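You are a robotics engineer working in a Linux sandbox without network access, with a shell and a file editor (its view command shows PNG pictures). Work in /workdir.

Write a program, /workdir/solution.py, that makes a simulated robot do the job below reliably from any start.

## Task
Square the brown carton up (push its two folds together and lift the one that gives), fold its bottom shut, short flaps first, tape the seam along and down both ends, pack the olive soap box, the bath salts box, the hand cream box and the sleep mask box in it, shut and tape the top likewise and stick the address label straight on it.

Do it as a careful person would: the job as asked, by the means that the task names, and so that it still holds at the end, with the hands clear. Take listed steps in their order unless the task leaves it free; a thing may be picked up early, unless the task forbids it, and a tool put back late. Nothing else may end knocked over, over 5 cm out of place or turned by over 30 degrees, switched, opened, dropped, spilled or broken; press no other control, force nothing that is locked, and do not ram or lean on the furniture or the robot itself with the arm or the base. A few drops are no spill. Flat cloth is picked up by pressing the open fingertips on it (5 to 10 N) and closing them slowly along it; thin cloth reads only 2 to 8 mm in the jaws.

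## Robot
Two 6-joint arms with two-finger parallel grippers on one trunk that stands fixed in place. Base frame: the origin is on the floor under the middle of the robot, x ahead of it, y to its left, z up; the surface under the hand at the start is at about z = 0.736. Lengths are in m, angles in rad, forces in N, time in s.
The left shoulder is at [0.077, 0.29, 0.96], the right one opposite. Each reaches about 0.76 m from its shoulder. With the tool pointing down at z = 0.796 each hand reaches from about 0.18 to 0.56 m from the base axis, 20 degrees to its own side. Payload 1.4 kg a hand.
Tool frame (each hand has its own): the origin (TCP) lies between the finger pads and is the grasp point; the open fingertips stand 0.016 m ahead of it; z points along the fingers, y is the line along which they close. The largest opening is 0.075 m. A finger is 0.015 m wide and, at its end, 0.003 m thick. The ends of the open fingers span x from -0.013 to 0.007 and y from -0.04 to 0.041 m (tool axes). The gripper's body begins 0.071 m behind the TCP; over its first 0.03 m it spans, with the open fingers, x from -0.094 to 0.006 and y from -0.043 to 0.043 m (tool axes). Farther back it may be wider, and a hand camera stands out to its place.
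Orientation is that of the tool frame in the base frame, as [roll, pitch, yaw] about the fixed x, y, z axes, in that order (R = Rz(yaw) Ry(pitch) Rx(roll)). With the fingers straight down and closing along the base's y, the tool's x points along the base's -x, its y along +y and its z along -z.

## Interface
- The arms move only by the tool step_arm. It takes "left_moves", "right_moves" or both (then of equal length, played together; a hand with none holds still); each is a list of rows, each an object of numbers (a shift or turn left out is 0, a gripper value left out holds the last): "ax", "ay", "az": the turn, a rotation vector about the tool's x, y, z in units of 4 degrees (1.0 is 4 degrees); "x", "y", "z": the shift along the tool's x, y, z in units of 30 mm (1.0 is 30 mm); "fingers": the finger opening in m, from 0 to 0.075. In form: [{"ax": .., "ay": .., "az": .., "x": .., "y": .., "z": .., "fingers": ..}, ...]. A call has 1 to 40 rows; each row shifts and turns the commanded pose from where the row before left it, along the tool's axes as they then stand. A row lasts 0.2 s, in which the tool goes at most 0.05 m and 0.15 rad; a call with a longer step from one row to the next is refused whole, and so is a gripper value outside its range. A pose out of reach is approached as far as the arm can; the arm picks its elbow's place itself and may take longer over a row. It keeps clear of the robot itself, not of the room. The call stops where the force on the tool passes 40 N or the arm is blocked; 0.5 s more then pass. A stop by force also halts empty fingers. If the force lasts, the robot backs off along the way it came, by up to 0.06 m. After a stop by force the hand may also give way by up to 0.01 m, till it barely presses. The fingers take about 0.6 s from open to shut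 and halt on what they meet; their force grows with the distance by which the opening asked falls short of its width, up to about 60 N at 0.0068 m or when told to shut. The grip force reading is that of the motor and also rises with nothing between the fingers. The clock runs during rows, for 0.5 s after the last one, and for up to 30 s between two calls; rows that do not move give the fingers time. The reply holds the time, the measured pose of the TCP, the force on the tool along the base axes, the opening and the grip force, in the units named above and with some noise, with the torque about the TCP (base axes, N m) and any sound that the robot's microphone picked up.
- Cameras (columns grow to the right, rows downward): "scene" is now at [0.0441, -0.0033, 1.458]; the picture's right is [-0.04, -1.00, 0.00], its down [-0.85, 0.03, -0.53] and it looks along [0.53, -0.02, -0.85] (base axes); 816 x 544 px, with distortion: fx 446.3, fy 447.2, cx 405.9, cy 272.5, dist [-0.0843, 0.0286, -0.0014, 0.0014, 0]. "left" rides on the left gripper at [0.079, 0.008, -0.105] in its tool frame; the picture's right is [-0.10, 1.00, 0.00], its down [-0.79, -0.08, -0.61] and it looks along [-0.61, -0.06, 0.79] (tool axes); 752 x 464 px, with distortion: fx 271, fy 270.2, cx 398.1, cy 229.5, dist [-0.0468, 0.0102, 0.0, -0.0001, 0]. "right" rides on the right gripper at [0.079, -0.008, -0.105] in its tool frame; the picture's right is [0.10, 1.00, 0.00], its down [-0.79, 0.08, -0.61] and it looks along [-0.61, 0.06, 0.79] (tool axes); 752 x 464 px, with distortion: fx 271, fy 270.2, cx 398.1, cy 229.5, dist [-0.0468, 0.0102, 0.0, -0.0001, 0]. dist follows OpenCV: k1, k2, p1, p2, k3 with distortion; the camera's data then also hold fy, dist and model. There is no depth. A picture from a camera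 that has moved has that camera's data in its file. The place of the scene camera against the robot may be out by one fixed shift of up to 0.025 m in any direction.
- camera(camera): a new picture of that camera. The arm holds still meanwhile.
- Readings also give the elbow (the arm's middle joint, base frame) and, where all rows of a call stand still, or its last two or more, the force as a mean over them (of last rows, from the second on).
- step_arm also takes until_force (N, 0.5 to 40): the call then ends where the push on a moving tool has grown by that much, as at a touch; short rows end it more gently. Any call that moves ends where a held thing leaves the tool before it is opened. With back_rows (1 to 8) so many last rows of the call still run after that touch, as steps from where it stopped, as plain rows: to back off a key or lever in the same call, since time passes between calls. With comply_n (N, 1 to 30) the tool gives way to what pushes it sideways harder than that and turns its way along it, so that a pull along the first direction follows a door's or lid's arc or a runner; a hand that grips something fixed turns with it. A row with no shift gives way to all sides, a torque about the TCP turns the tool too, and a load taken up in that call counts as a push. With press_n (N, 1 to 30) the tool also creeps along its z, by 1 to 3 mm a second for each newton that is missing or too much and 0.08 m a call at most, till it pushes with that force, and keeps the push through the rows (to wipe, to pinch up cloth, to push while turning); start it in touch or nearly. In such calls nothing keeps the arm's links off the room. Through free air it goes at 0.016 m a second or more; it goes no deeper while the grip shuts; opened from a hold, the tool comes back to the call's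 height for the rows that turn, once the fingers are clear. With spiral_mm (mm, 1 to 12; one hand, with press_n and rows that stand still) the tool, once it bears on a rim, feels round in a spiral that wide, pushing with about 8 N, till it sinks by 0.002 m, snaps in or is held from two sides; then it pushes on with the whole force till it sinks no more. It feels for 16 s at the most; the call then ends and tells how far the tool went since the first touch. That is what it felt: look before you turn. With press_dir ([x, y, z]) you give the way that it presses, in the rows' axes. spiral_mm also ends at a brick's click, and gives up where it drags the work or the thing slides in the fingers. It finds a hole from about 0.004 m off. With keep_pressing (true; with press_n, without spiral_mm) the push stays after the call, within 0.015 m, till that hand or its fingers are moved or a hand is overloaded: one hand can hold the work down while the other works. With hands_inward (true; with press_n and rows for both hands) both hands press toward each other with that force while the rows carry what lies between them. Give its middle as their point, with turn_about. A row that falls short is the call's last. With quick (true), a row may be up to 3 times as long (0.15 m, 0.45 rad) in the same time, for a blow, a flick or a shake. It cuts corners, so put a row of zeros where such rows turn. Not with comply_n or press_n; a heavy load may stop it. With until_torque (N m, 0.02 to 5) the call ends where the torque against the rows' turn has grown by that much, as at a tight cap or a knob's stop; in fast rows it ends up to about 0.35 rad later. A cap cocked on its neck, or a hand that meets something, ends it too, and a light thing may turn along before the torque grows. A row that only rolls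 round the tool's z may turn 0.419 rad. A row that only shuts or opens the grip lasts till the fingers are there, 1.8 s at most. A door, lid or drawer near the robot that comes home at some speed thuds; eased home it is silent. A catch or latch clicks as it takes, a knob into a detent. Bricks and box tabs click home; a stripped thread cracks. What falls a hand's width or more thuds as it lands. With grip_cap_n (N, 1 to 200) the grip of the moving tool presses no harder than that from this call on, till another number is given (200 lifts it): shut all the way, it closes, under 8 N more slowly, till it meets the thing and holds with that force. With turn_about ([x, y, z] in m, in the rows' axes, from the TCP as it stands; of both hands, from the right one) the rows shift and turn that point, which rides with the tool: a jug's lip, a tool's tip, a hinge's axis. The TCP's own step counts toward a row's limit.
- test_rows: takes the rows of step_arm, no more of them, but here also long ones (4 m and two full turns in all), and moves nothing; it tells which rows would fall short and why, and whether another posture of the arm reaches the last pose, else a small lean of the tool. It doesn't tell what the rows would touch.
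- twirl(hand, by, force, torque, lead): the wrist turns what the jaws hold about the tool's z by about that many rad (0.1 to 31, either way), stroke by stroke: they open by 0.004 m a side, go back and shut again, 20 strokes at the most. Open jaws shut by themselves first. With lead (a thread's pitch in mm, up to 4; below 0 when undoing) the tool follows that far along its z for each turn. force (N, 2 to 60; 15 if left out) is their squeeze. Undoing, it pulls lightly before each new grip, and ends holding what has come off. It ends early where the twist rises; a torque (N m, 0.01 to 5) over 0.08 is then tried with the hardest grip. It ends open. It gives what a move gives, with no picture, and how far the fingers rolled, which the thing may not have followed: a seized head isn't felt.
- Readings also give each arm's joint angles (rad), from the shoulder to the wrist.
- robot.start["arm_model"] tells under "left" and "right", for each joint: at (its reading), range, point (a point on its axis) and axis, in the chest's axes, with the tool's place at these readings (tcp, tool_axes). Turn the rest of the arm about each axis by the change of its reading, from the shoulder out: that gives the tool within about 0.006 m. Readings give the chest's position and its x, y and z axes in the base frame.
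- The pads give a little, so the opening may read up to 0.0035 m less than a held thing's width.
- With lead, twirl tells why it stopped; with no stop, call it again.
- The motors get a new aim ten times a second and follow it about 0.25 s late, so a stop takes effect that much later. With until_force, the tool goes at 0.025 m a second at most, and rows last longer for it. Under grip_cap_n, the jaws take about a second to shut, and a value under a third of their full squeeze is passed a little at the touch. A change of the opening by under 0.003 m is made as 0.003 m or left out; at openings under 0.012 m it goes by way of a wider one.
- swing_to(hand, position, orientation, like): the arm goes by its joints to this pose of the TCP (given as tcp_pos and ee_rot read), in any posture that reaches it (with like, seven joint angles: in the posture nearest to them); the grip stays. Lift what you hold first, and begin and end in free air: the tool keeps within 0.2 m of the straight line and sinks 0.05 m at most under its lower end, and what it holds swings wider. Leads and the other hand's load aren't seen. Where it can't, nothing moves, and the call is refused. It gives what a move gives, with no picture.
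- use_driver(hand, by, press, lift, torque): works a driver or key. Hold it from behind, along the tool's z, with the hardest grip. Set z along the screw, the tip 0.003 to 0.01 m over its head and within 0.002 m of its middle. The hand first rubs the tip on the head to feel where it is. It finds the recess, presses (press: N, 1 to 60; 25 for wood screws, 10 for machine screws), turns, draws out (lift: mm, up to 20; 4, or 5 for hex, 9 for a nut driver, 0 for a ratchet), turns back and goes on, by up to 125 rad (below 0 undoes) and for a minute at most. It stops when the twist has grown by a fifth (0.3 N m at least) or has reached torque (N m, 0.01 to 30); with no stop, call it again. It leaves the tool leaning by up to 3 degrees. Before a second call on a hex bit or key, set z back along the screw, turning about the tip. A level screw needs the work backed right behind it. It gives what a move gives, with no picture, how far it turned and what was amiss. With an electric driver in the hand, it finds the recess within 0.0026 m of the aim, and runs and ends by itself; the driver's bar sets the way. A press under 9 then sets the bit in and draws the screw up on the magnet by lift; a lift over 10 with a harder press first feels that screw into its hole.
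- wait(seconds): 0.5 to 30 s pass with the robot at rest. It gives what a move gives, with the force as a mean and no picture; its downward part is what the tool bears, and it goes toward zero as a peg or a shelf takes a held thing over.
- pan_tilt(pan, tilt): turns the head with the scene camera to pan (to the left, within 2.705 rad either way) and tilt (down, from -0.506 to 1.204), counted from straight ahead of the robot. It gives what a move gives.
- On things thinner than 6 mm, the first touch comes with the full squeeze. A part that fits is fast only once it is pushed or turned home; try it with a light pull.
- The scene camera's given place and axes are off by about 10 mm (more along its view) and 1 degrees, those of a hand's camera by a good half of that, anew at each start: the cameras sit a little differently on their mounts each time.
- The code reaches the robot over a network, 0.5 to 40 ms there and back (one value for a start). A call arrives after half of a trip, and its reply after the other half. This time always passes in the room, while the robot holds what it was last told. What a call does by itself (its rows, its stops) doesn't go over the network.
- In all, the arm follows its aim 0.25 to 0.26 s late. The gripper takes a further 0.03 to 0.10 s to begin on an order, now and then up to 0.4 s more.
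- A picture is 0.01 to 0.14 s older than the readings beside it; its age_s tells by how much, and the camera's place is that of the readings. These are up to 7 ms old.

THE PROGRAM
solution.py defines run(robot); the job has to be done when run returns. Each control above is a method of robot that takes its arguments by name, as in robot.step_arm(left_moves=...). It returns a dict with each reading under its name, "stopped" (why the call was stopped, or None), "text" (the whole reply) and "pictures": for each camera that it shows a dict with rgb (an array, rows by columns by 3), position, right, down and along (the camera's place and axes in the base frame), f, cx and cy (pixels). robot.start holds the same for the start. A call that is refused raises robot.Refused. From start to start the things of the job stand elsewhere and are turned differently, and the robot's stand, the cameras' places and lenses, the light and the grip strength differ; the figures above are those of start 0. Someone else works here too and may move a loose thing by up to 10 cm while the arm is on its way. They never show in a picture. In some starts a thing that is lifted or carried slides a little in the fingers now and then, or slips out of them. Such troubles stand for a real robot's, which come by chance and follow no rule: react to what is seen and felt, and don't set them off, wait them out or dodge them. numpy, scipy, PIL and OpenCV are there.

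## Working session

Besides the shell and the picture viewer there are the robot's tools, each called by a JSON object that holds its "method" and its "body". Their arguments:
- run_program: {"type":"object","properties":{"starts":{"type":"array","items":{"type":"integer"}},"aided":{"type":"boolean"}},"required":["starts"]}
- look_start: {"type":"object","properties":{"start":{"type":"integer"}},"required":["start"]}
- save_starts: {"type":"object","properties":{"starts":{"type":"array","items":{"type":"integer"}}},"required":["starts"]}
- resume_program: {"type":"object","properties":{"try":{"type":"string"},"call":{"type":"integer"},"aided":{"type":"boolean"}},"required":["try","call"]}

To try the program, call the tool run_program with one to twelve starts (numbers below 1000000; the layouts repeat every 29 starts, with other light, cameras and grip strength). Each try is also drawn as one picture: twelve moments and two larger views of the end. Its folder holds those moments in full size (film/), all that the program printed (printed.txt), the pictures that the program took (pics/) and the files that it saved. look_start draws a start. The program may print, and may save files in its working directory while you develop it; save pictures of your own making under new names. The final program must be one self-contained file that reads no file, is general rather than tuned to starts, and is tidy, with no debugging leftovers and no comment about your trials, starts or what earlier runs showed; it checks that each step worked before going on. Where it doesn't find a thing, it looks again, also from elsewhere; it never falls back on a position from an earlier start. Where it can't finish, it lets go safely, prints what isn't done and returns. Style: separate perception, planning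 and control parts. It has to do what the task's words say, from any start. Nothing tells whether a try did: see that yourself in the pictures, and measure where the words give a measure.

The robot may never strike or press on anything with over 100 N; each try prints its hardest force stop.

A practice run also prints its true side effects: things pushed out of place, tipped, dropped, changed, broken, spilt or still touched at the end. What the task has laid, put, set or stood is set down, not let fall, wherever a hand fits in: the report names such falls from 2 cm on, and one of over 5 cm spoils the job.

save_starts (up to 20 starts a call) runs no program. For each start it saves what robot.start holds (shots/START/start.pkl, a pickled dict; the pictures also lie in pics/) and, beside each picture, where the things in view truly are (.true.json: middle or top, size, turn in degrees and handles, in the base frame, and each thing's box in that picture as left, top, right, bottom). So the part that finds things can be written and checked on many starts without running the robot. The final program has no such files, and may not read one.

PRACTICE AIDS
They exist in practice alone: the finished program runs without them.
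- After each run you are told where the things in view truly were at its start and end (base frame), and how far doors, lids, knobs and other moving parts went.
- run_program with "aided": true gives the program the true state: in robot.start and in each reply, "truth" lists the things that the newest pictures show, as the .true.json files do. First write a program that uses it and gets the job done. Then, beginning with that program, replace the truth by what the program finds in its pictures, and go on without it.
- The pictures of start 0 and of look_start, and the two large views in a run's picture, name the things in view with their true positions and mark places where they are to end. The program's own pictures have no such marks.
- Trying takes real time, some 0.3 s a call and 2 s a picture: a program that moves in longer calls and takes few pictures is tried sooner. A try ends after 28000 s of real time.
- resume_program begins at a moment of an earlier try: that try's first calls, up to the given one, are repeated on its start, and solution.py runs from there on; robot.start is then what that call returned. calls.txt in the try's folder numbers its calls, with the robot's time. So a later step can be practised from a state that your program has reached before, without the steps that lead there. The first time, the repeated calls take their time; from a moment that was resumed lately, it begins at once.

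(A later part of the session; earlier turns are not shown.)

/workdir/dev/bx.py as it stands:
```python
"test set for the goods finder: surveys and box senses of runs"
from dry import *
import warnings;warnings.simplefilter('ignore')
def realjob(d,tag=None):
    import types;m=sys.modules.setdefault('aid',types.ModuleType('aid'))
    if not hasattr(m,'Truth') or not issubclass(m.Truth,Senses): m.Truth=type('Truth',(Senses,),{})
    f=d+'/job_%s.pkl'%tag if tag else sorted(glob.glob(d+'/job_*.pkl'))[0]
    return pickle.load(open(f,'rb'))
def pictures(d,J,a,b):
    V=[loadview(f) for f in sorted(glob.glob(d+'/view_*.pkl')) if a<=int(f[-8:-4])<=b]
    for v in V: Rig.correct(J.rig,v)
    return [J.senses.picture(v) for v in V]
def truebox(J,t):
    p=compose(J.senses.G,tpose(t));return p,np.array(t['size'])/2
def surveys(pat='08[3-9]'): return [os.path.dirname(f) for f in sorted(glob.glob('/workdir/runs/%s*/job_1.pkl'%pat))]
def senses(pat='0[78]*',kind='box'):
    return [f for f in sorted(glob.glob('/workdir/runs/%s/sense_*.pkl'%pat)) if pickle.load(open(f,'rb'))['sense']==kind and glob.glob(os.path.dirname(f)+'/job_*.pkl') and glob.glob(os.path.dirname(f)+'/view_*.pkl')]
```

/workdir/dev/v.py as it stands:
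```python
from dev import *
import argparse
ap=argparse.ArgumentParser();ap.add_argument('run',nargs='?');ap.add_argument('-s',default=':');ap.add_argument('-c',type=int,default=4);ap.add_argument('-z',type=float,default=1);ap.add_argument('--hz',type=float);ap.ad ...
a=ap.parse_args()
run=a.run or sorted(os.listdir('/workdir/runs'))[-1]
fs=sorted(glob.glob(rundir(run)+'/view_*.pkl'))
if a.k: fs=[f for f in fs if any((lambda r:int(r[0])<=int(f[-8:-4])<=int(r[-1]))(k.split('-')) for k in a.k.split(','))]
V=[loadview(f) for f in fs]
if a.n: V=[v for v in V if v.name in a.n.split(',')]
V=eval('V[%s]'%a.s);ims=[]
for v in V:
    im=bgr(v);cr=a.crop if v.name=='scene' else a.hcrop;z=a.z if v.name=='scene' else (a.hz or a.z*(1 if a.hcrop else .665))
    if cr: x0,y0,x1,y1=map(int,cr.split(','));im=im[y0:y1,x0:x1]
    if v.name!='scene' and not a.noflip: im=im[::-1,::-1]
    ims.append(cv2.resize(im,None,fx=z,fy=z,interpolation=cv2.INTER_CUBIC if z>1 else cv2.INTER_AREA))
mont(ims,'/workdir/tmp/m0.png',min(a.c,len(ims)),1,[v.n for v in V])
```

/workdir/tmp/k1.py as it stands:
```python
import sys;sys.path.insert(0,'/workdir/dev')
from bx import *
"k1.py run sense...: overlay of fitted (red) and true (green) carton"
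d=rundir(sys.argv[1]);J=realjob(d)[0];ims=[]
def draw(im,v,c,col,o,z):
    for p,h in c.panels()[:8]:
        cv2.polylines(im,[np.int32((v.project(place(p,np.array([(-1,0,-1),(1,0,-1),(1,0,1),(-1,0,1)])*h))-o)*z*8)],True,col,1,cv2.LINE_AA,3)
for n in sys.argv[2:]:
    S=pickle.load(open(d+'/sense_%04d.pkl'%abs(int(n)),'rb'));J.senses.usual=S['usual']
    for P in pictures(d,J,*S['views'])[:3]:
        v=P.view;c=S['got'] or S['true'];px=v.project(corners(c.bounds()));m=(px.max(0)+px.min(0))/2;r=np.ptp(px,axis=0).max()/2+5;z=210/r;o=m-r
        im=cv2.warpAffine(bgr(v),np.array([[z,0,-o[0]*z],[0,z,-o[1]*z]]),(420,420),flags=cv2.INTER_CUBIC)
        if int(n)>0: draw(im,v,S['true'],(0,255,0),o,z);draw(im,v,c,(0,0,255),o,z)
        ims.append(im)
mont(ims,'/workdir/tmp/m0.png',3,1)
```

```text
truly, at the start (base frame, m): brown carton middle [0.402, -0.277, 0.737], turned -98.0 degrees; olive soap box middle [0.38, 0.002, 0.749], turned 7.0 degrees; brown carton inside top [0.358, -0.271, 0.819], turned -98.0 degrees; bath salts box middle [0.526, 0.123, 0.754], turned 6.0 degrees; hand cream box middle [0.365, -0.089, 0.749], turned 144.0 degrees; sleep mask box middle [0.411, 0.133, 0.748], turned 153.0 degrees; address label middle [0.631, -0.038, 0.81], turned -83.0 degrees; brown carton left bottom flap middle [0.32, -0.235, 0.744], turned to 0.0 degrees (shut 90.0, open 0.0); brown carton front bottom flap middle [0.312, -0.264, 0.737], turned to 0.0 degrees (shut 90.0, open 0.0); brown carton left wall middle [0.407, -0.247, 0.744], turned to 2.0 degrees (shut 90.0, open 0.0); brown carton back bottom flap middle [0.29, -0.423, 0.747], turned to 0.0 degrees (shut 90.0, open 0.0); brown carton back wall middle [0.381, -0.435, 0.747], turned to 178.0 degrees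 (shut 90.0, open 0.0); brown carton left top flap middle [0.493, -0.259, 0.744], turned to 0.0 degrees (shut 90.0, open 0.0); brown carton front top flap middle [0.493, -0.289, 0.737], turned to 0.0 degrees (shut 90.0, open 0.0); brown carton back top flap middle [0.471, -0.448, 0.747], turned to 0.0 degrees (shut 90.0, open 0.0); twine spool middle [0.481, 0.225, 0.777], turned -96.0 degrees
truly, at the end (base frame, m): brown carton middle [0.495, -0.222, 0.788], turned -95.0 degrees; olive soap box middle [0.47, -0.176, 0.757], turned -99.0 degrees; bath salts box middle [0.464, -0.26, 0.761], turned 87.0 degrees; hand cream box middle [0.392, -0.173, 0.757], turned -97.0 degrees; address label middle [0.631, -0.038, 0.81], turned -83.0 degrees; brown carton right top flap middle [0.403, -0.326, 0.875], turned to 0.7 degrees (shut 90.0, open 0.0); brown carton right wall middle [0.402, -0.326, 0.788], turned to 89.8 degrees (shut 90.0, open 0.0); brown carton back top flap middle [0.332, -0.207, 0.879], turned to 0.9 degrees (shut 90.0, open 0.0); brown carton front top flap middle [0.495, -0.222, 0.879], turned to -0.6 degrees (shut 90.0, open 0.0); brown carton back wall middle [0.332, -0.207, 0.788], turned to 90.2 degrees (shut 90.0, open 0.0); red tape gun middle [0.53, -0.747, 0.764], turned 57.0 degrees; brown carton back bottom flap middle [0.372, -0.211, 0.737], turned to 90.2 degrees (shut 90.0, open 0.0); note pad middle [0.353, -0.838, 0.741], turned -104.0 degrees
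truly, parts that move: brown carton left bottom flap turns from 90 (shut) to 0 (open) degrees: 0 at the start, -46.2 to 123.9 on the way, 89.9 at the end; brown carton front bottom flap turns from 90 (shut) to 0 (open) degrees: 0 at the start, -2.4 to 90.3 on the way, 90.2 at the end; brown carton left wall turns from 90 (shut) to 0 (open) degrees: 2 at the start, 2 to 134.3 on the way, 89.8 at the end; brown carton back bottom flap turns from 90 (shut) to 0 (open) degrees: 0 at the start, -2 to 90.3 on the way, 90.2 at the end; brown carton back wall turns from 90 (shut) to 0 (open) degrees: 178 at the start, 45.7 to 178 on the way, 90.2 at the end; brown carton left top flap turns from 90 (shut) to 0 (open) degrees: 0 at the start, -1.1 to 2.5 on the way, -1.1 at the end; brown carton front top flap turns from 90 (shut) to 0 (open) degrees: 0 at the start, -0.6 to 1.6 on the way, -0.6 at the end; brown carton back top flap turns from 90 (shut) to 0 (open) degrees: 0 at the start, 0 to 0.9 on the way, 0.9 at the end
Trouble with shutting and taping the bottom: an arm was stopped: stopped in row 31 (right hand): the held thing left the tool; the
Trouble with packing the hand cream box: the hand cream box is not where it was.
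Trouble with packing the hand cream box: the work has moved out of reach.
Trouble with shutting and taping the top: the arms have no room for it.
Trouble with shutting and taping the top: the arms have no room for it.
Trouble with shutting and taping the top: the arms have no room for it.
Trouble with shutting and taping the top: the arms have no room for it.
Trouble with shutting and taping the top: the arms have no room for it.

start 62: the program ran to its end; ended at 1361 s after 725 calls; force stops 0; side effects: none; picture: runs/093_start62/film.png
truly, at the start (base frame, m): brown carton middle [0.474, -0.181, 0.741], turned -88.0 degrees; olive soap box middle [0.349, -0.011, 0.755], turned 148.0 degrees; brown carton inside top [0.429, -0.182, 0.822], turned -88.0 degrees; bath salts box middle [0.313, 0.107, 0.76], turned 126.0 degrees; hand cream box middle [0.467, 0.001, 0.755], turned -37.0 degrees; sleep mask box middle [0.471, 0.157, 0.753], turned 58.0 degrees; address label middle [0.582, 0.032, 0.814], turned -88.0 degrees; twine spool middle [0.439, 0.278, 0.78], turned -88.0 degrees; brown carton left bottom flap middle [0.385, -0.154, 0.747], turned to 0.0 degrees (shut 90.0, open 0.0); brown carton front bottom flap middle [0.382, -0.184, 0.741], turned to 0.0 degrees (shut 90.0, open 0.0); brown carton left wall middle [0.473, -0.151, 0.747], turned to 2.0 degrees (shut 90.0, open 0.0); brown carton back bottom flap middle [0.387, -0.344, 0.75], turned to 0.0 degrees (shut 90.0, open 0.0); brown carton back wall middle [0.479, -0.341, 0.75], turned to 178.0 degrees (shut 90.0, open 0.0); label feeder middle [0.608, 0.033, 0.776], turned -88.0 degrees; brown carton left top flap middle [0.56, -0.148, 0.747], turned to 0.0 degrees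 (shut 90.0, open 0.0); brown carton front top flap middle [0.565, -0.178, 0.741], turned to 0.0 degrees (shut 90.0, open 0.0)
truly, at the end (base frame, m): brown carton middle [0.49, -0.19, 0.791], turned -75.0 degrees; address label middle [0.372, -0.22, 0.844], turned -167.0 degrees; brown carton right top flap middle [0.429, -0.28, 0.838], turned to 90.0 degrees (shut 90.0, open 0.0); brown carton right wall middle [0.439, -0.319, 0.791], turned to 89.2 degrees (shut 90.0, open 0.0); red tape gun middle [0.505, -0.565, 0.768], turned 6.0 degrees; brown carton back top flap middle [0.372, -0.223, 0.842], turned to 90.2 degrees (shut 90.0, open 0.0); brown carton back wall middle [0.332, -0.233, 0.791], turned to 90.7 degrees (shut 90.0, open 0.0); brown carton front top flap middle [0.451, -0.2, 0.842], turned to 90.2 degrees (shut 90.0, open 0.0); brown carton left top flap middle [0.394, -0.142, 0.838], turned to 89.9 degrees (shut 90.0, open 0.0); note pad middle [0.463, -0.792, 0.745], turned -96.0 degrees; twine spool middle [0.439, 0.278, 0.78], turned -88.0 degrees
truly, parts that move: brown carton left bottom flap turns from 90 (shut) to 0 (open) degrees: 0 at the start, -39 to 130.8 on the way, 89.7 at the end; brown carton front bottom flap turns from 90 (shut) to 0 (open) degrees: 0 at the start, -4.1 to 90.3 on the way, 90 at the end; brown carton left wall turns from 90 (shut) to 0 (open) degrees: 2 at the start, 2 to 132.9 on the way, 89.2 at the end; brown carton back bottom flap turns from 90 (shut) to 0 (open) degrees: 0 at the start, -1.4 to 90.3 on the way, 90 at the end; brown carton back wall turns from 90 (shut) to 0 (open) degrees: 178 at the start, 47.1 to 178 on the way, 90.7 at the end; brown carton left top flap turns from 90 (shut)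 to 0 (open) degrees: 0 at the start, -1.7 to 120.7 on the way, 89.9 at the end; brown carton front top flap turns from 90 (shut) to 0 (open) degrees: 0 at the start, -0.3 to 90.3 on the way, 90.2 at the end; brown carton back top flap turns from 90 (shut) to 0 (open) degrees: 0 at the start, -3.5 to 90.3 on the way, 90.2 at the end

start 63: the program ran to its end; ended at 661 s after 423 calls; force stops 0; side effects: none; picture: runs/093_start63/film.png
truly, at the start (base frame, m): brown carton middle [0.502, -0.065, 0.738], turned -82.0 degrees; olive soap box middle [0.446, 0.149, 0.752], turned 52.0 degrees; brown carton inside top [0.458, -0.072, 0.819], turned -82.0 degrees; bath salts box middle [0.442, 0.331, 0.757], turned -39.0 degrees; hand cream box middle [0.545, 0.127, 0.752], turned 59.0 degrees; sleep mask box middle [0.636, 0.297, 0.75], turned -110.0 degrees; address label middle [0.663, 0.133, 0.811], turned -83.0 degrees; brown carton left bottom flap middle [0.411, -0.048, 0.744], turned to 0.0 degrees (shut 90.0, open 0.0); brown carton front bottom flap middle [0.412, -0.078, 0.738], turned to 0.0 degrees (shut 90.0, open 0.0); brown carton left wall middle [0.498, -0.036, 0.744], turned to 2.0 degrees (shut 90.0, open 0.0); brown carton back bottom flap middle [0.434, -0.237, 0.747], turned to 0.0 degrees (shut 90.0, open 0.0); twine spool middle [0.547, 0.369, 0.783], turned -92.0 degrees; brown carton back wall middle [0.524, -0.224, 0.747], turned to 178.0 degrees (shut 90.0, open 0.0); brown carton left top flap middle [0.585, -0.024, 0.744], turned to 0.0 degrees (shut 90.0, open 0.0); brown carton front top flap middle [0.593, -0.053, 0.738], turned to 0.0 degrees (shut 90.0, open 0.0)
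truly, at the end (base frame, m): brown carton middle [0.507, -0.005, 0.738], turned -80.0 degrees; olive soap box middle [0.446, 0.149, 0.752], turned 52.0 degrees; brown carton inside top [0.463, -0.013, 0.819], turned -80.0 degrees; bath salts box middle [0.442, 0.331, 0.757], turned -39.0 degrees; hand cream box middle [0.412, 0.226, 0.752], turned 68.0 degrees; sleep mask box middle [0.636, 0.297, 0.75], turned -110.0 degrees; address label middle [0.663, 0.133, 0.811], turned -83.0 degrees; brown carton left bottom flap middle [0.419, 0.019, 0.781], turned to -26.9 degrees (shut 90.0, open 0.0); brown carton front bottom flap middle [0.417, -0.02, 0.738], turned to 0.3 degrees (shut 90.0, open 0.0); brown carton left wall middle [0.501, 0.028, 0.763], turned to 15.8 degrees (shut 90.0, open 0.0); brown carton back bottom flap middle [0.442, -0.172, 0.785], turned to 0.1 degrees (shut 90.0, open 0.0); brown carton back wall middle [0.532, -0.157, 0.785], turned to 164.2 degrees (shut 90.0, open 0.0); brown carton right bottom flap middle [0.452, -0.205, 0.759], turned to 0.1 degrees (shut 90.0, open 0.0); brown carton left top flap middle [0.588, 0.042, 0.764], turned to -0.7 degrees (shut 90.0, open 0.0); brown carton front top flap middle [0.597, 0.01, 0.738], turned to 1.2 degrees (shut 90.0, open 0.0); brown carton right wall middle [0.538, -0.19, 0.759], turned to 15.8 degrees (shut 90.0, open 0.0)
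truly, parts that move: brown carton left bottom flap turns from 90 (shut) to 0 (open) degrees: 0 at the start, -55.1 to 0 on the way, -26.9 at the end; brown carton front bottom flap turns from 90 (shut) to 0 (open) degrees: 0 at the start, 0 to 0.7 on the way, 0.3 at the end; brown carton left wall turns from 90 (shut) to 0 (open) degrees: 2 at the start, 2 to 90 on the way, 15.8 at the end; brown carton back bottom flap turns from 90 (shut) to 0 (open) degrees: 0 at the start, 0 to 0.1 on the way, 0.1 at the end; brown carton back wall turns from 90 (shut) to 0 (open) degrees: 178 at the start, 90 to 178 on the way, 164.2 at the end; brown carton left top flap turns from 90 (shut) to 0 (open) degrees: 0 at the start, -1.1 to 12.5 on the way, -0.7 at the end; brown carton front top flap turns from 90 (shut) to 0 (open) degrees: 0 at the start, 0 to 1.8 on the way, 1.2 at the end; brown carton back top flap turns from 90 (shut) to 0 (open) degrees: 0 at the start, -1 to 0 on the way, -0.9 at the end
Trouble with squaring the carton up: the carton in the hand is not to be seen.
Trouble with squaring the carton up: the carton in the hand is not to be seen.
Trouble with squaring the carton up: the carton in the hand is not to be seen.
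Trouble with squaring the carton up: the carton in the hand is not to be seen.
Trouble with squaring the carton up: the carton in the hand is not to be seen.

start 64: the program ran to its end; ended at 1357 s after 775 calls; force stops 0; side effects: none; picture: runs/093_start64/film.png
truly, at the start (base frame, m): brown carton middle [0.443, -0.179, 0.744], turned -72.0 degrees; olive soap box middle [0.492, 0.085, 0.756], turned -105.0 degrees; brown carton inside top [0.401, -0.193, 0.826], turned -72.0 degrees; bath salts box middle [0.337, 0.239, 0.761], turned -109.0 degrees; hand cream box middle [0.563, 0.266, 0.756], turned -83.0 degrees; sleep mask box middle [0.467, 0.19, 0.754], turned -73.0 degrees; address label middle [0.65, 0.01, 0.817], turned -68.0 degrees; brown carton left bottom flap middle [0.351, -0.178, 0.751], turned to 0.0 degrees (shut 90.0, open 0.0); brown carton front bottom flap middle [0.357, -0.207, 0.744], turned to 0.0 degrees (shut 90.0, open 0.0); brown carton left wall middle [0.434, -0.15, 0.751], turned to 2.0 degrees (shut 90.0, open 0.0); twine spool middle [0.447, 0.334, 0.789], turned -89.0 degrees; brown carton left top flap middle [0.517, -0.123, 0.751], turned to 0.0 degrees (shut 90.0, open 0.0); brown carton front top flap middle [0.53, -0.151, 0.744], turned to 0.0 degrees (shut 90.0, open 0.0); brown carton back bottom flap middle [0.406, -0.359, 0.753], turned to 0.0 degrees (shut 90.0, open 0.0); brown carton back wall middle [0.493, -0.331, 0.753], turned to 178.0 degrees (shut 90.0, open 0.0); brown carton back top flap middle [0.58, -0.303, 0.753], turned to 0.0 degrees (shut 90.0, open 0.0)
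truly, at the end (base frame, m): brown carton middle [0.483, -0.108, 0.794], turned -55.0 degrees; address label middle [0.378, -0.171, 0.847], turned -148.0 degrees; brown carton right top flap middle [0.457, -0.214, 0.841], turned to 89.9 degrees (shut 90.0, open 0.0); brown carton back top flap middle [0.383, -0.18, 0.845], turned to 90.2 degrees (shut 90.0, open 0.0); brown carton right wall middle [0.48, -0.247, 0.795], turned to 89.2 degrees (shut 90.0, open 0.0); red tape gun middle [0.587, -0.5, 0.771], turned 10.0 degrees; brown carton back wall middle [0.35, -0.203, 0.795], turned to 90.8 degrees (shut 90.0, open 0.0); note pad middle [0.464, -0.736, 0.748], turned -97.0 degrees; brown carton front top flap middle [0.45, -0.131, 0.845], turned to 90.2 degrees (shut 90.0, open 0.0)
truly, parts that move: brown carton left bottom flap turns from 90 (shut) to 0 (open) degrees: 0 at the start, -40.4 to 130.6 on the way, 89.7 at the end; brown carton front bottom flap turns from 90 (shut) to 0 (open) degrees: 0 at the start, -2.7 to 90.3 on the way, 90 at the end; brown carton left wall turns from 90 (shut) to 0 (open) degrees: 2 at the start, 2 to 132 on the way, 89.2 at the end; brown carton left top flap turns from 90 (shut) to 0 (open) degrees: 0 at the start, -1.5 to 130.3 on the way, 89.9 at the end; brown carton front top flap turns from 90 (shut) to 0 (open) degrees: 0 at the start, -0.4 to 90.3 on the way, 90.2 at the end; brown carton back bottom flap turns from 90 (shut) to 0 (open) degrees: 0 at the start, -1.5 to 90.3 on the way, 90 at the end; brown carton back wall turns from 90 (shut) to 0 (open) degrees: 178 at the start, 48 to 178 on the way, 90.8 at the end; brown carton back top flap turns from 90 (shut) to 0 (open) degrees: 0 at the start, -2.7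 to 90.3 on the way, 90.2 at the end
Trouble with packing the olive soap box: the olive soap box is not where it was.

start 65: the program ran to its end; ended at 1253 s after 691 calls; force stops 0; side effects: none; picture: runs/093_start65/film.png
truly, at the start (base frame, m): brown carton middle [0.39, -0.135, 0.744], turned -87.0 degrees; olive soap box middle [0.34, 0.112, 0.756], turned 162.0 degrees; brown carton inside top [0.345, -0.138, 0.826], turned -87.0 degrees; bath salts box middle [0.647, 0.137, 0.761], turned -68.0 degrees; hand cream box middle [0.493, 0.272, 0.756], turned 65.0 degrees; sleep mask box middle [0.347, 0.201, 0.754], turned -9.0 degrees; address label middle [0.444, 0.111, 0.817], turned -92.0 degrees; brown carton left bottom flap middle [0.301, -0.11, 0.751], turned to 0.0 degrees (shut 90.0, open 0.0); brown carton front bottom flap middle [0.299, -0.14, 0.744], turned to 0.0 degrees (shut 90.0, open 0.0); brown carton left wall middle [0.388, -0.105, 0.751], turned to 2.0 degrees (shut 90.0, open 0.0); twine spool middle [0.428, 0.365, 0.784], turned -88.0 degrees; brown carton left top flap middle [0.476, -0.101, 0.751], turned to 0.0 degrees (shut 90.0, open 0.0); brown carton front top flap middle [0.481, -0.131, 0.744], turned to 0.0 degrees (shut 90.0, open 0.0); brown carton back bottom flap middle [0.306, -0.3, 0.754], turned to 0.0 degrees (shut 90.0, open 0.0); brown carton back wall middle [0.398, -0.295, 0.754], turned to 178.0 degrees (shut 90.0, open 0.0); label feeder middle [0.47, 0.11, 0.78], turned -92.0 degrees
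truly, at the end (base frame, m): brown carton middle [0.484, -0.12, 0.795], turned -57.0 degrees; address label middle [0.386, -0.185, 0.847], turned -146.0 degrees; red tape gun middle [0.54, -0.469, 0.771], turned 27.0 degrees; brown carton right top flap middle [0.455, -0.226, 0.841], turned to 90.0 degrees (shut 90.0, open 0.0); note pad middle [0.453, -0.704, 0.748], turned -96.0 degrees; brown carton back top flap middle [0.383, -0.19, 0.845], turned to 90.2 degrees (shut 90.0, open 0.0); brown carton right wall middle [0.478, -0.259, 0.795], turned to 89.1 degrees (shut 90.0, open 0.0); brown carton back wall middle [0.349, -0.212, 0.795], turned to 90.9 degrees (shut 90.0, open 0.0); brown carton front top flap middle [0.45, -0.142, 0.845], turned to 90.2 degrees (shut 90.0, open 0.0)
truly, parts that move: brown carton left bottom flap turns from 90 (shut) to 0 (open) degrees: 0 at the start, -41.6 to 133.5 on the way, 89.7 at the end; brown carton front bottom flap turns from 90 (shut) to 0 (open) degrees: 0 at the start, -3.6 to 90.3 on the way, 90 at the end; brown carton left wall turns from 90 (shut) to 0 (open) degrees: 2 at the start, 2 to 135 on the way, 89.1 at the end; brown carton left top flap turns from 90 (shut) to 0 (open) degrees: 0 at the start, -3.4 to 128.8 on the way, 90 at the end; brown carton front top flap turns from 90 (shut) to 0 (open) degrees: 0 at the start, -1.4 to 90.3 on the way, 90.2 at the end; brown carton back bottom flap turns from 90 (shut) to 0 (open) degrees: 0 at the start, -1.7 to 90.3 on the way, 90 at the end; brown carton back wall turns from 90 (shut) to 0 (open) degrees: 178 at the start, 45 to 178 on the way, 90.9 at the end; brown carton back top flap turns from 90 (shut) to 0 (open) degrees: 0 at the start, -3.1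 to 90.3 on the way, 90.2 at the end
/workdir/dev/dev.py:65: UserWarning: Optimal rotation is not uniquely or poorly defined for the given sets of vectors.
  R=Rotation.align_vectors(B-B.mean(0),A-A.mean(0))[0].as_matrix();P=(B.mean(0)-R@A.mean(0),R)

start 66: the program ran to its end; ended at 1537 s after 856 calls; force stops 0; side effects: none; picture: runs/093_start66/film.png
truly, at the start (base frame, m): brown carton middle [0.426, -0.206, 0.742], turned -73.0 degrees; olive soap box middle [0.433, 0.027, 0.755], turned 14.0 degrees; brown carton inside top [0.383, -0.219, 0.824], turned -73.0 degrees; bath salts box middle [0.295, -0.012, 0.76], turned -39.0 degrees; hand cream box middle [0.298, 0.099, 0.755], turned 53.0 degrees; sleep mask box middle [0.481, 0.177, 0.753], turned -131.0 degrees; address label middle [0.584, 0.041, 0.816], turned -110.0 degrees; brown carton left bottom flap middle [0.334, -0.202, 0.749], turned to 0.0 degrees (shut 90.0, open 0.0); twine spool middle [0.392, 0.285, 0.781], turned -88.0 degrees; brown carton front bottom flap middle [0.339, -0.232, 0.742], turned to 0.0 degrees (shut 90.0, open 0.0); brown carton left wall middle [0.417, -0.177, 0.749], turned to 2.0 degrees (shut 90.0, open 0.0); brown carton left top flap middle [0.501, -0.152, 0.749], turned to 0.0 degrees (shut 90.0, open 0.0); brown carton back bottom flap middle [0.385, -0.385, 0.752], turned to 0.0 degrees (shut 90.0, open 0.0); brown carton front top flap middle [0.513, -0.179, 0.742], turned to 0.0 degrees (shut 90.0, open 0.0); brown carton back wall middle [0.472, -0.359, 0.752], turned to 178.0 degrees (shut 90.0, open 0.0); brown carton back top flap middle [0.56, -0.332, 0.752], turned to 0.0 degrees (shut 90.0, open 0.0)
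truly, at the end (base frame, m): brown carton middle [0.472, -0.143, 0.793], turned -74.0 degrees; address label middle [0.359, -0.175, 0.845], turned -165.0 degrees; red tape gun middle [0.501, -0.549, 0.769], turned -8.0 degrees; brown carton right top flap middle [0.413, -0.235, 0.84], turned to 89.9 degrees (shut 90.0, open 0.0); brown carton right wall middle [0.424, -0.274, 0.793], turned to 89.7 degrees (shut 90.0, open 0.0); brown carton back top flap middle [0.354, -0.178, 0.843], turned to 90.2 degrees (shut 90.0, open 0.0); brown carton back wall middle [0.315, -0.19, 0.793], turned to 90.3 degrees (shut 90.0, open 0.0); note pad middle [0.412, -0.785, 0.746], turned -96.0 degrees; brown carton front top flap middle [0.433, -0.155, 0.843], turned to 90.2 degrees (shut 90.0, open 0.0)
truly, parts that move: brown carton left bottom flap turns from 90 (shut) to 0 (open) degrees: 0 at the start, -43.1 to 126.5 on the way, 89.7 at the end; brown carton front bottom flap turns from 90 (shut) to 0 (open) degrees: 0 at the start, -3.9 to 90.3 on the way, 90 at the end; brown carton left wall turns from 90 (shut) to 0 (open) degrees: 2 at the start, 2 to 135 on the way, 89.7 at the end; brown carton left top flap turns from 90 (shut) to 0 (open) degrees: 0 at the start, -0.3 to 128.4 on the way, 89.9 at the end; brown carton back bottom flap turns from 90 (shut) to 0 (open) degrees: 0 at the start, -2.6 to 90.3 on the way, 90 at the end; brown carton front top flap turns from 90 (shut) to 0 (open) degrees: 0 at the start, 0 to 90.3 on the way, 90.2 at the end; brown carton back wall turns from 90 (shut) to 0 (open) degrees: 178 at the start, 45 to 178 on the way, 90.3 at the end; brown carton back top flap turns from 90 (shut) to 0 (open) degrees: 0 at the start, -2.7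 to 90.3 on the way, 90.2 at the end
Trouble with squaring the carton up: the bath salts box is not where it was.
Trouble with shutting and taping the top: the tape does not hold all the way.
Trouble with shutting and taping the top: the tape does not hold all the way.

start 67: the program ran to its end; ended at 1428 s after 776 calls; force stops 0; side effects: none; picture: runs/093_start67/film.png
truly, at the start (base frame, m): brown carton middle [0.384, -0.274, 0.75], turned 0.0 degrees; olive soap box middle [0.365, -0.052, 0.763], turned 88.0 degrees; brown carton inside top [0.384, -0.319, 0.832], turned 0.0 degrees; bath salts box middle [0.329, 0.107, 0.768], turned -108.0 degrees; hand cream box middle [0.44, -0.069, 0.763], turned 71.0 degrees; sleep mask box middle [0.442, 0.129, 0.761], turned -167.0 degrees; address label middle [0.563, -0.021, 0.824], turned -71.0 degrees; brown carton left wall middle [0.354, -0.274, 0.757], turned to 2.0 degrees (shut 90.0, open 0.0); twine spool middle [0.421, 0.229, 0.791], turned -93.0 degrees; brown carton left bottom flap middle [0.354, -0.362, 0.757], turned to 0.0 degrees (shut 90.0, open 0.0); brown carton left top flap middle [0.354, -0.187, 0.757], turned to 0.0 degrees (shut 90.0, open 0.0); brown carton front bottom flap middle [0.384, -0.365, 0.75], turned to 0.0 degrees (shut 90.0, open 0.0); brown carton front top flap middle [0.384, -0.183, 0.75], turned to 0.0 degrees (shut 90.0, open 0.0); brown carton back wall middle [0.544, -0.274, 0.76], turned to 178.0 degrees (shut 90.0, open 0.0); brown carton back bottom flap middle [0.544, -0.365, 0.76], turned to 0.0 degrees (shut 90.0, open 0.0); brown carton back top flap middle [0.544, -0.183, 0.76], turned to 0.0 degrees (shut 90.0, open 0.0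)
truly, at the end (base frame, m): brown carton middle [0.399, -0.204, 0.801], turned -81.0 degrees; address label middle [0.272, -0.221, 0.853], turned -173.0 degrees; brown carton right top flap middle [0.33, -0.289, 0.848], turned to 89.9 degrees (shut 90.0, open 0.0); red tape gun middle [0.427, -0.567, 0.777], turned -19.0 degrees; brown carton right wall middle [0.337, -0.329, 0.801], turned to 89.0 degrees (shut 90.0, open 0.0); brown carton back top flap middle [0.278, -0.226, 0.851], turned to 90.2 degrees (shut 90.0, open 0.0); brown carton front top flap middle [0.359, -0.21, 0.851], turned to 90.2 degrees (shut 90.0, open 0.0); brown carton back wall middle [0.238, -0.233, 0.801], turned to 91.0 degrees (shut 90.0, open 0.0); brown carton left top flap middle [0.307, -0.148, 0.848], turned to 89.9 degrees (shut 90.0, open 0.0); twine spool middle [0.421, 0.229, 0.791], turned -93.0 degrees; note pad middle [0.346, -0.838, 0.755], turned -101.0 degrees
truly, parts that move: brown carton left wall turns from 90 (shut) to 0 (open) degrees: 2 at the start, 2 to 135 on the way, 89 at the end; brown carton left bottom flap turns from 90 (shut) to 0 (open) degrees: 0 at the start, -42.4 to 131.2 on the way, 89.7 at the end; brown carton left top flap turns from 90 (shut) to 0 (open) degrees: 0 at the start, -1 to 129.7 on the way, 89.9 at the end; brown carton front bottom flap turns from 90 (shut) to 0 (open) degrees: 0 at the start, -2.6 to 90.3 on the way, 90 at the end; brown carton front top flap turns from 90 (shut) to 0 (open) degrees: 0 at the start, -0.5 to 90.3 on the way, 90.2 at the end; brown carton back wall turns from 90 (shut) to 0 (open) degrees: 178 at the start, 45 to 178 on the way, 91 at the end; brown carton back bottom flap turns from 90 (shut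) to 0 (open) degrees: 0 at the start, -1.4 to 90.3 on the way, 90 at the end; brown carton back top flap turns from 90 (shut) to 0 (open) degrees: 0 at the start, -2.9 to 90.3 on the way, 90.2 at the end

start 54: the program ran to its end; ended at 1306 s after 707 calls; force stops 0; side effects: none; picture: runs/093_start54/film.png
truly, at the start (base frame, m): brown carton middle [0.487, -0.22, 0.74], turned -94.0 degrees; olive soap box middle [0.563, 0.197, 0.753], turned 105.0 degrees; brown carton inside top [0.443, -0.217, 0.822], turned -94.0 degrees; bath salts box middle [0.373, 0.178, 0.757], turned 139.0 degrees; hand cream box middle [0.371, -0.016, 0.753], turned 111.0 degrees; sleep mask box middle [0.491, 0.033, 0.751], turned -90.0 degrees; address label middle [0.591, 0.002, 0.814], turned -100.0 degrees; brown carton left bottom flap middle [0.402, -0.184, 0.747], turned to 0.0 degrees (shut 90.0, open 0.0); twine spool middle [0.478, 0.276, 0.783], turned -93.0 degrees; brown carton front bottom flap middle [0.396, -0.214, 0.74], turned to 0.0 degrees (shut 90.0, open 0.0); brown carton left wall middle [0.489, -0.19, 0.747], turned to 2.0 degrees (shut 90.0, open 0.0); brown carton back bottom flap middle [0.386, -0.374, 0.75], turned to 0.0 degrees (shut 90.0, open 0.0); label feeder middle [0.617, -0.002, 0.776], turned -100.0 degrees; brown carton left top flap middle [0.576, -0.195, 0.747], turned to 0.0 degrees (shut 90.0, open 0.0); brown carton back wall middle [0.477, -0.379, 0.75], turned to 178.0 degrees (shut 90.0, open 0.0); brown carton front top flap middle [0.578, -0.226, 0.74], turned to 0.0 degrees (shut 90.0, open 0.0)
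truly, at the end (base frame, m): brown carton middle [0.487, -0.198, 0.791], turned -78.0 degrees; address label middle [0.371, -0.216, 0.843], turned -169.0 degrees; brown carton right top flap middle [0.422, -0.285, 0.838], turned to 90.0 degrees (shut 90.0, open 0.0); brown carton right wall middle [0.43, -0.325, 0.791], turned to 89.9 degrees (shut 90.0, open 0.0); red tape gun middle [0.489, -0.587, 0.768], turned -9.0 degrees; brown carton back top flap middle [0.367, -0.224, 0.841], turned to 90.2 degrees (shut 90.0, open 0.0); brown carton back wall middle [0.327, -0.233, 0.791], turned to 90.1 degrees (shut 90.0, open 0.0); brown carton front top flap middle [0.447, -0.207, 0.841], turned to 90.2 degrees (shut 90.0, open 0.0); note pad middle [0.405, -0.791, 0.745], turned -101.0 degrees; brown carton left top flap middle [0.392, -0.146, 0.838], turned to 90.0 degrees (shut 90.0, open 0.0)
truly, parts that move: brown carton left bottom flap turns from 90 (shut) to 0 (open) degrees: 0 at the start, -40.8 to 131.3 on the way, 89.7 at the end; brown carton front bottom flap turns from 90 (shut) to 0 (open) degrees: 0 at the start, -3 to 90.3 on the way, 90 at the end; brown carton left wall turns from 90 (shut) to 0 (open) degrees: 2 at the start, 2 to 133 on the way, 89.9 at the end; brown carton back bottom flap turns from 90 (shut) to 0 (open) degrees: 0 at the start, -1.4 to 90.3 on the way, 90 at the end; brown carton left top flap turns from 90 (shut) to 0 (open) degrees: 0 at the start, -2.9 to 115.3 on the way, 90 at the end; brown carton back wall turns from 90 (shut) to 0 (open) degrees: 178 at the start, 47 to 178 on the way, 90.1 at the end; brown carton front top flap turns from 90 (shut) to 0 (open) degrees: 0 at the start, -2.7 to 90.3 on the way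, 90.2 at the end; brown carton back top flap turns from 90 (shut) to 0 (open) degrees: 0 at the start, -2.3 to 90.3 on the way, 90.2 at the end
Trouble with shutting and taping the bottom: the tape gun in the hand is not to be seen.

start 56: the program ran to its end; ended at 1244 s after 689 calls; force stops 0; side effects: none; picture: runs/093_start56/film.png
truly, at the start (base frame, m): brown carton middle [0.491, -0.218, 0.735], turned -114.0 degrees; olive soap box middle [0.293, 0.009, 0.75], turned -36.0 degrees; brown carton inside top [0.45, -0.2, 0.817], turned -114.0 degrees; bath salts box middle [0.297, 0.198, 0.755], turned 178.0 degrees; hand cream box middle [0.438, 0.024, 0.75], turned -84.0 degrees; sleep mask box middle [0.428, 0.132, 0.747], turned 9.0 degrees; address label middle [0.547, 0.047, 0.809], turned -119.0 degrees; twine spool middle [0.396, 0.257, 0.779], turned -91.0 degrees; brown carton back bottom flap middle [0.343, -0.328, 0.745], turned to 0.0 degrees (shut 90.0, open 0.0); brown carton front bottom flap middle [0.407, -0.181, 0.735], turned to 0.0 degrees (shut 90.0, open 0.0); brown carton left bottom flap middle [0.422, -0.155, 0.742], turned to 0.0 degrees (shut 90.0, open 0.0); brown carton right bottom flap middle [0.335, -0.357, 0.738], turned to -0.0 degrees (shut 90.0, open 0.0); brown carton back wall middle [0.427, -0.364, 0.745], turned to 178.0 degrees (shut 90.0, open 0.0); brown carton left wall middle [0.503, -0.19, 0.742], turned to 2.0 degrees (shut 90.0, open 0.0); label feeder middle [0.57, 0.035, 0.771], turned -119.0 degrees; brown carton back top flap middle [0.511, -0.401, 0.745], turned to 0.0 degrees (shut 90.0, open 0.0)
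truly, at the end (base frame, m): brown carton middle [0.482, -0.12, 0.786], turned -59.0 degrees; address label middle [0.382, -0.174, 0.838], turned -148.0 degrees; red tape gun middle [0.509, -0.597, 0.762], turned 0.0 degrees; brown carton right top flap middle [0.448, -0.224, 0.833], turned to 90.0 degrees (shut 90.0, open 0.0); brown carton right wall middle [0.47, -0.258, 0.786], turned to 89.3 degrees (shut 90.0, open 0.0); brown carton back top flap middle [0.377, -0.184, 0.836], turned to 90.2 degrees (shut 90.0, open 0.0); brown carton back wall middle [0.342, -0.205, 0.786], turned to 90.7 degrees (shut 90.0, open 0.0); note pad middle [0.361, -0.812, 0.739], turned -99.0 degrees; brown carton front top flap middle [0.447, -0.141, 0.836], turned to 90.2 degrees (shut 90.0, open 0.0); twine spool middle [0.396, 0.257, 0.779], turned -91.0 degrees
truly, parts that move: brown carton back bottom flap turns from 90 (shut) to 0 (open) degrees: 0 at the start, -6.6 to 90.3 on the way, 90 at the end; brown carton front bottom flap turns from 90 (shut) to 0 (open) degrees: 0 at the start, -4.1 to 90.3 on the way, 90 at the end; brown carton left bottom flap turns from 90 (shut) to 0 (open) degrees: 0 at the start, -39.7 to 132.1 on the way, 89.7 at the end; brown carton right bottom flap turns from 90 (shut) to 0 (open) degrees: -0 at the start, -5.6 to 136.7 on the way, 89.7 at the end; brown carton back wall turns from 90 (shut) to 0 (open) degrees: 178 at the start, 49.5 to 178 on the way, 90.7 at the end; brown carton left wall turns from 90 (shut) to 0 (open) degrees: 2 at the start, 2 to 130.5 on the way, 89.3 at the end; brown carton back top flap turns from 90 (shut) to 0 (open) degrees: 0 at the start, -2.6 to 90.3 on the way, 90.2 at the end; brown carton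 left top flap turns from 90 (shut) to 0 (open) degrees: 0 at the start, -1.5 to 129.6 on the way, 90 at the end
/workdir/dev/dev.py:65: UserWarning: Optimal rotation is not uniquely or poorly defined for the given sets of vectors.
  R=Rotation.align_vectors(B-B.mean(0),A-A.mean(0))[0].as_matrix();P=(B.mean(0)-R@A.mean(0),R)
```

```bash
cd /workdir; cp -r src tmp/src_093; sed -i '1a import warnings;warnings.simplefilter("ignore")' dev/aid.py; for s in 61 63 66; do echo == $s; grep -v "heard: rip" runs/093_start$s/log.txt | grep -v "^==" | cut -c1-120 | awk -v s=$s '(s==61 && /gun|Trouble|tape/) || (s==63 && NR<16) || (s==66 && /tape|snap|Trouble/)' | head -22; done
```

```text
== 61
> #169 move_gun (0.46 -0.58 43) 
> #246 tape (0.42 -0.16 -56) 
Trouble with shutting and taping the bottom: an arm was stopped: stopped in row 31 (right hand): the held thing left the
tape shares [1.0, 1.0, 1.0]
Trouble with packing the hand cream box: the hand cream box is not where it was.
Trouble with packing the hand cream box: the work has moved out of reach.
> #621 move_gun (0.46 -0.58 43) -25 move_gun:386 r.reach, -25 take_gun:369 r.reach
Trouble with shutting and taping the top: the arms have no room for it.
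> #630 move_gun (0.44 -0.58 38) -26 move_gun:386 r.reach, -25 take_gun:369 r.reach
Trouble with shutting and taping the top: the arms have no room for it.
> #639 move_gun (0.45 -0.57 42) -26 move_gun:386 r.reach, -25 take_gun:369 r.reach
Trouble with shutting and taping the top: the arms have no room for it.
> #648 move_gun (0.46 -0.58 43) -25 move_gun:386 r.reach, -25 take_gun:369 r.reach
Trouble with shutting and taping the top: the arms have no room for it.
> #657 move_gun (0.46 -0.58 43) -25 move_gun:386 r.reach, -25 take_gun:369 r.reach
Trouble with shutting and taping the top: the arms have no room for it.
== 63
> #54 open_up (0.51 -0.13 -82) 
> #85 stand_up (0.45 -0.11 -82) 
  #95 stopped in row 2 (left hand): the held thing left the tool; the commanded pose is now the measured one
#105 hanging d[-13 -10 -19] r[-10 11 6] th50 up[0 0 0 -21] lo[1 0 0 0] FAILED ag0.45
Trouble with squaring the carton up: the carton in the hand is not to be seen.
> #135 move_box (0.41 0.23 66) 
> #156 open_up (0.53 -0.12 -85) 
#163 carton d[0 -5 1] r[1 1 0] th13 up[1 2 2 0] lo[0 0 0 0] ERR d[-2 -3 -1] r[0 0 0] th-1 up[0 2 2 22] lo[0 -1 0 1] ag0.
> #187 stand_up (0.43 -0.14 -84) -39 tuck:254 l.reach, -33 tuck:255 l.reach
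#193 carton d[6 -9 3] r[-1 0 0] th19 up[-1 1 0 -1] lo[0 0 0 0] ERR d[-1 -2 0] r[-1 -1 1] th0 up[-2 1 0 17] lo[-1 0 0 1] 
#205 hanging d[-14 1 -1] r[-7 10 5] th53 up[1 0 0 -22] lo[1 0 0 -1] FAILED ag0.47
Trouble with squaring the carton up: the carton in the hand is not to be seen.
> #234 stand_up (0.43 -0.14 -84) -38 tuck:254 l.reach, -33 tuck:255 l.reach
#240 carton d[3 -11 4] r[0 0 0] th11 up[0 1 1 -1] lo[0 0 0 0] ERR d[-1 -2 1] r[-1 0 0] th1 up[-1 1 1 17] lo[-1 0 0 1] ag
#252 hanging d[-14 -4 -33] r[-4 13 7] th50 up[0 0 0 -25] lo[1 0 0 -1] FAILED ag0.45
== 66
Trouble with squaring the carton up: the bath salts box is not where it was.
> #267 tape (0.42 -0.25 -57) 
  #318 heard: snap
tape shares [None, 1.0, 1.0]
> #606 tape (0.46 -0.14 -57) 
  #636 heard: snap, rip
tape shares [0.5, 1.0, 1.0]
Trouble with shutting and taping the top: the tape does not hold all the way.
tape shares [0.58, 1.0, 1.0]
> #702 tape (0.46 -0.14 -56) 
  #731 heard: snap, rip
  #752 heard: snap, rip
  #753 heard: snap
tape shares [0.58, 1.0, 1.0]
Trouble with shutting and taping the top: the tape does not hold all the way.
tape shares [0.83, 1.0, 1.0]
```

```bash
cd /workdir && rm -f tmp/m0.png; python3 tmp/k1.py 093_start63 105 -105; cp tmp/m0.png tmp/m1.png; rm tmp/m0.png; grep -n camera runs/093_start66/calls.txt | awk -F'[: ]' '$2>655 && $2<680 {printf "%s ",$2}'; python3 dev/v.py 093_start66 -k 668-673 -c 3 -z 0.75
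```

```text
670 671 672 673 674 675 676 677 678 679 
```

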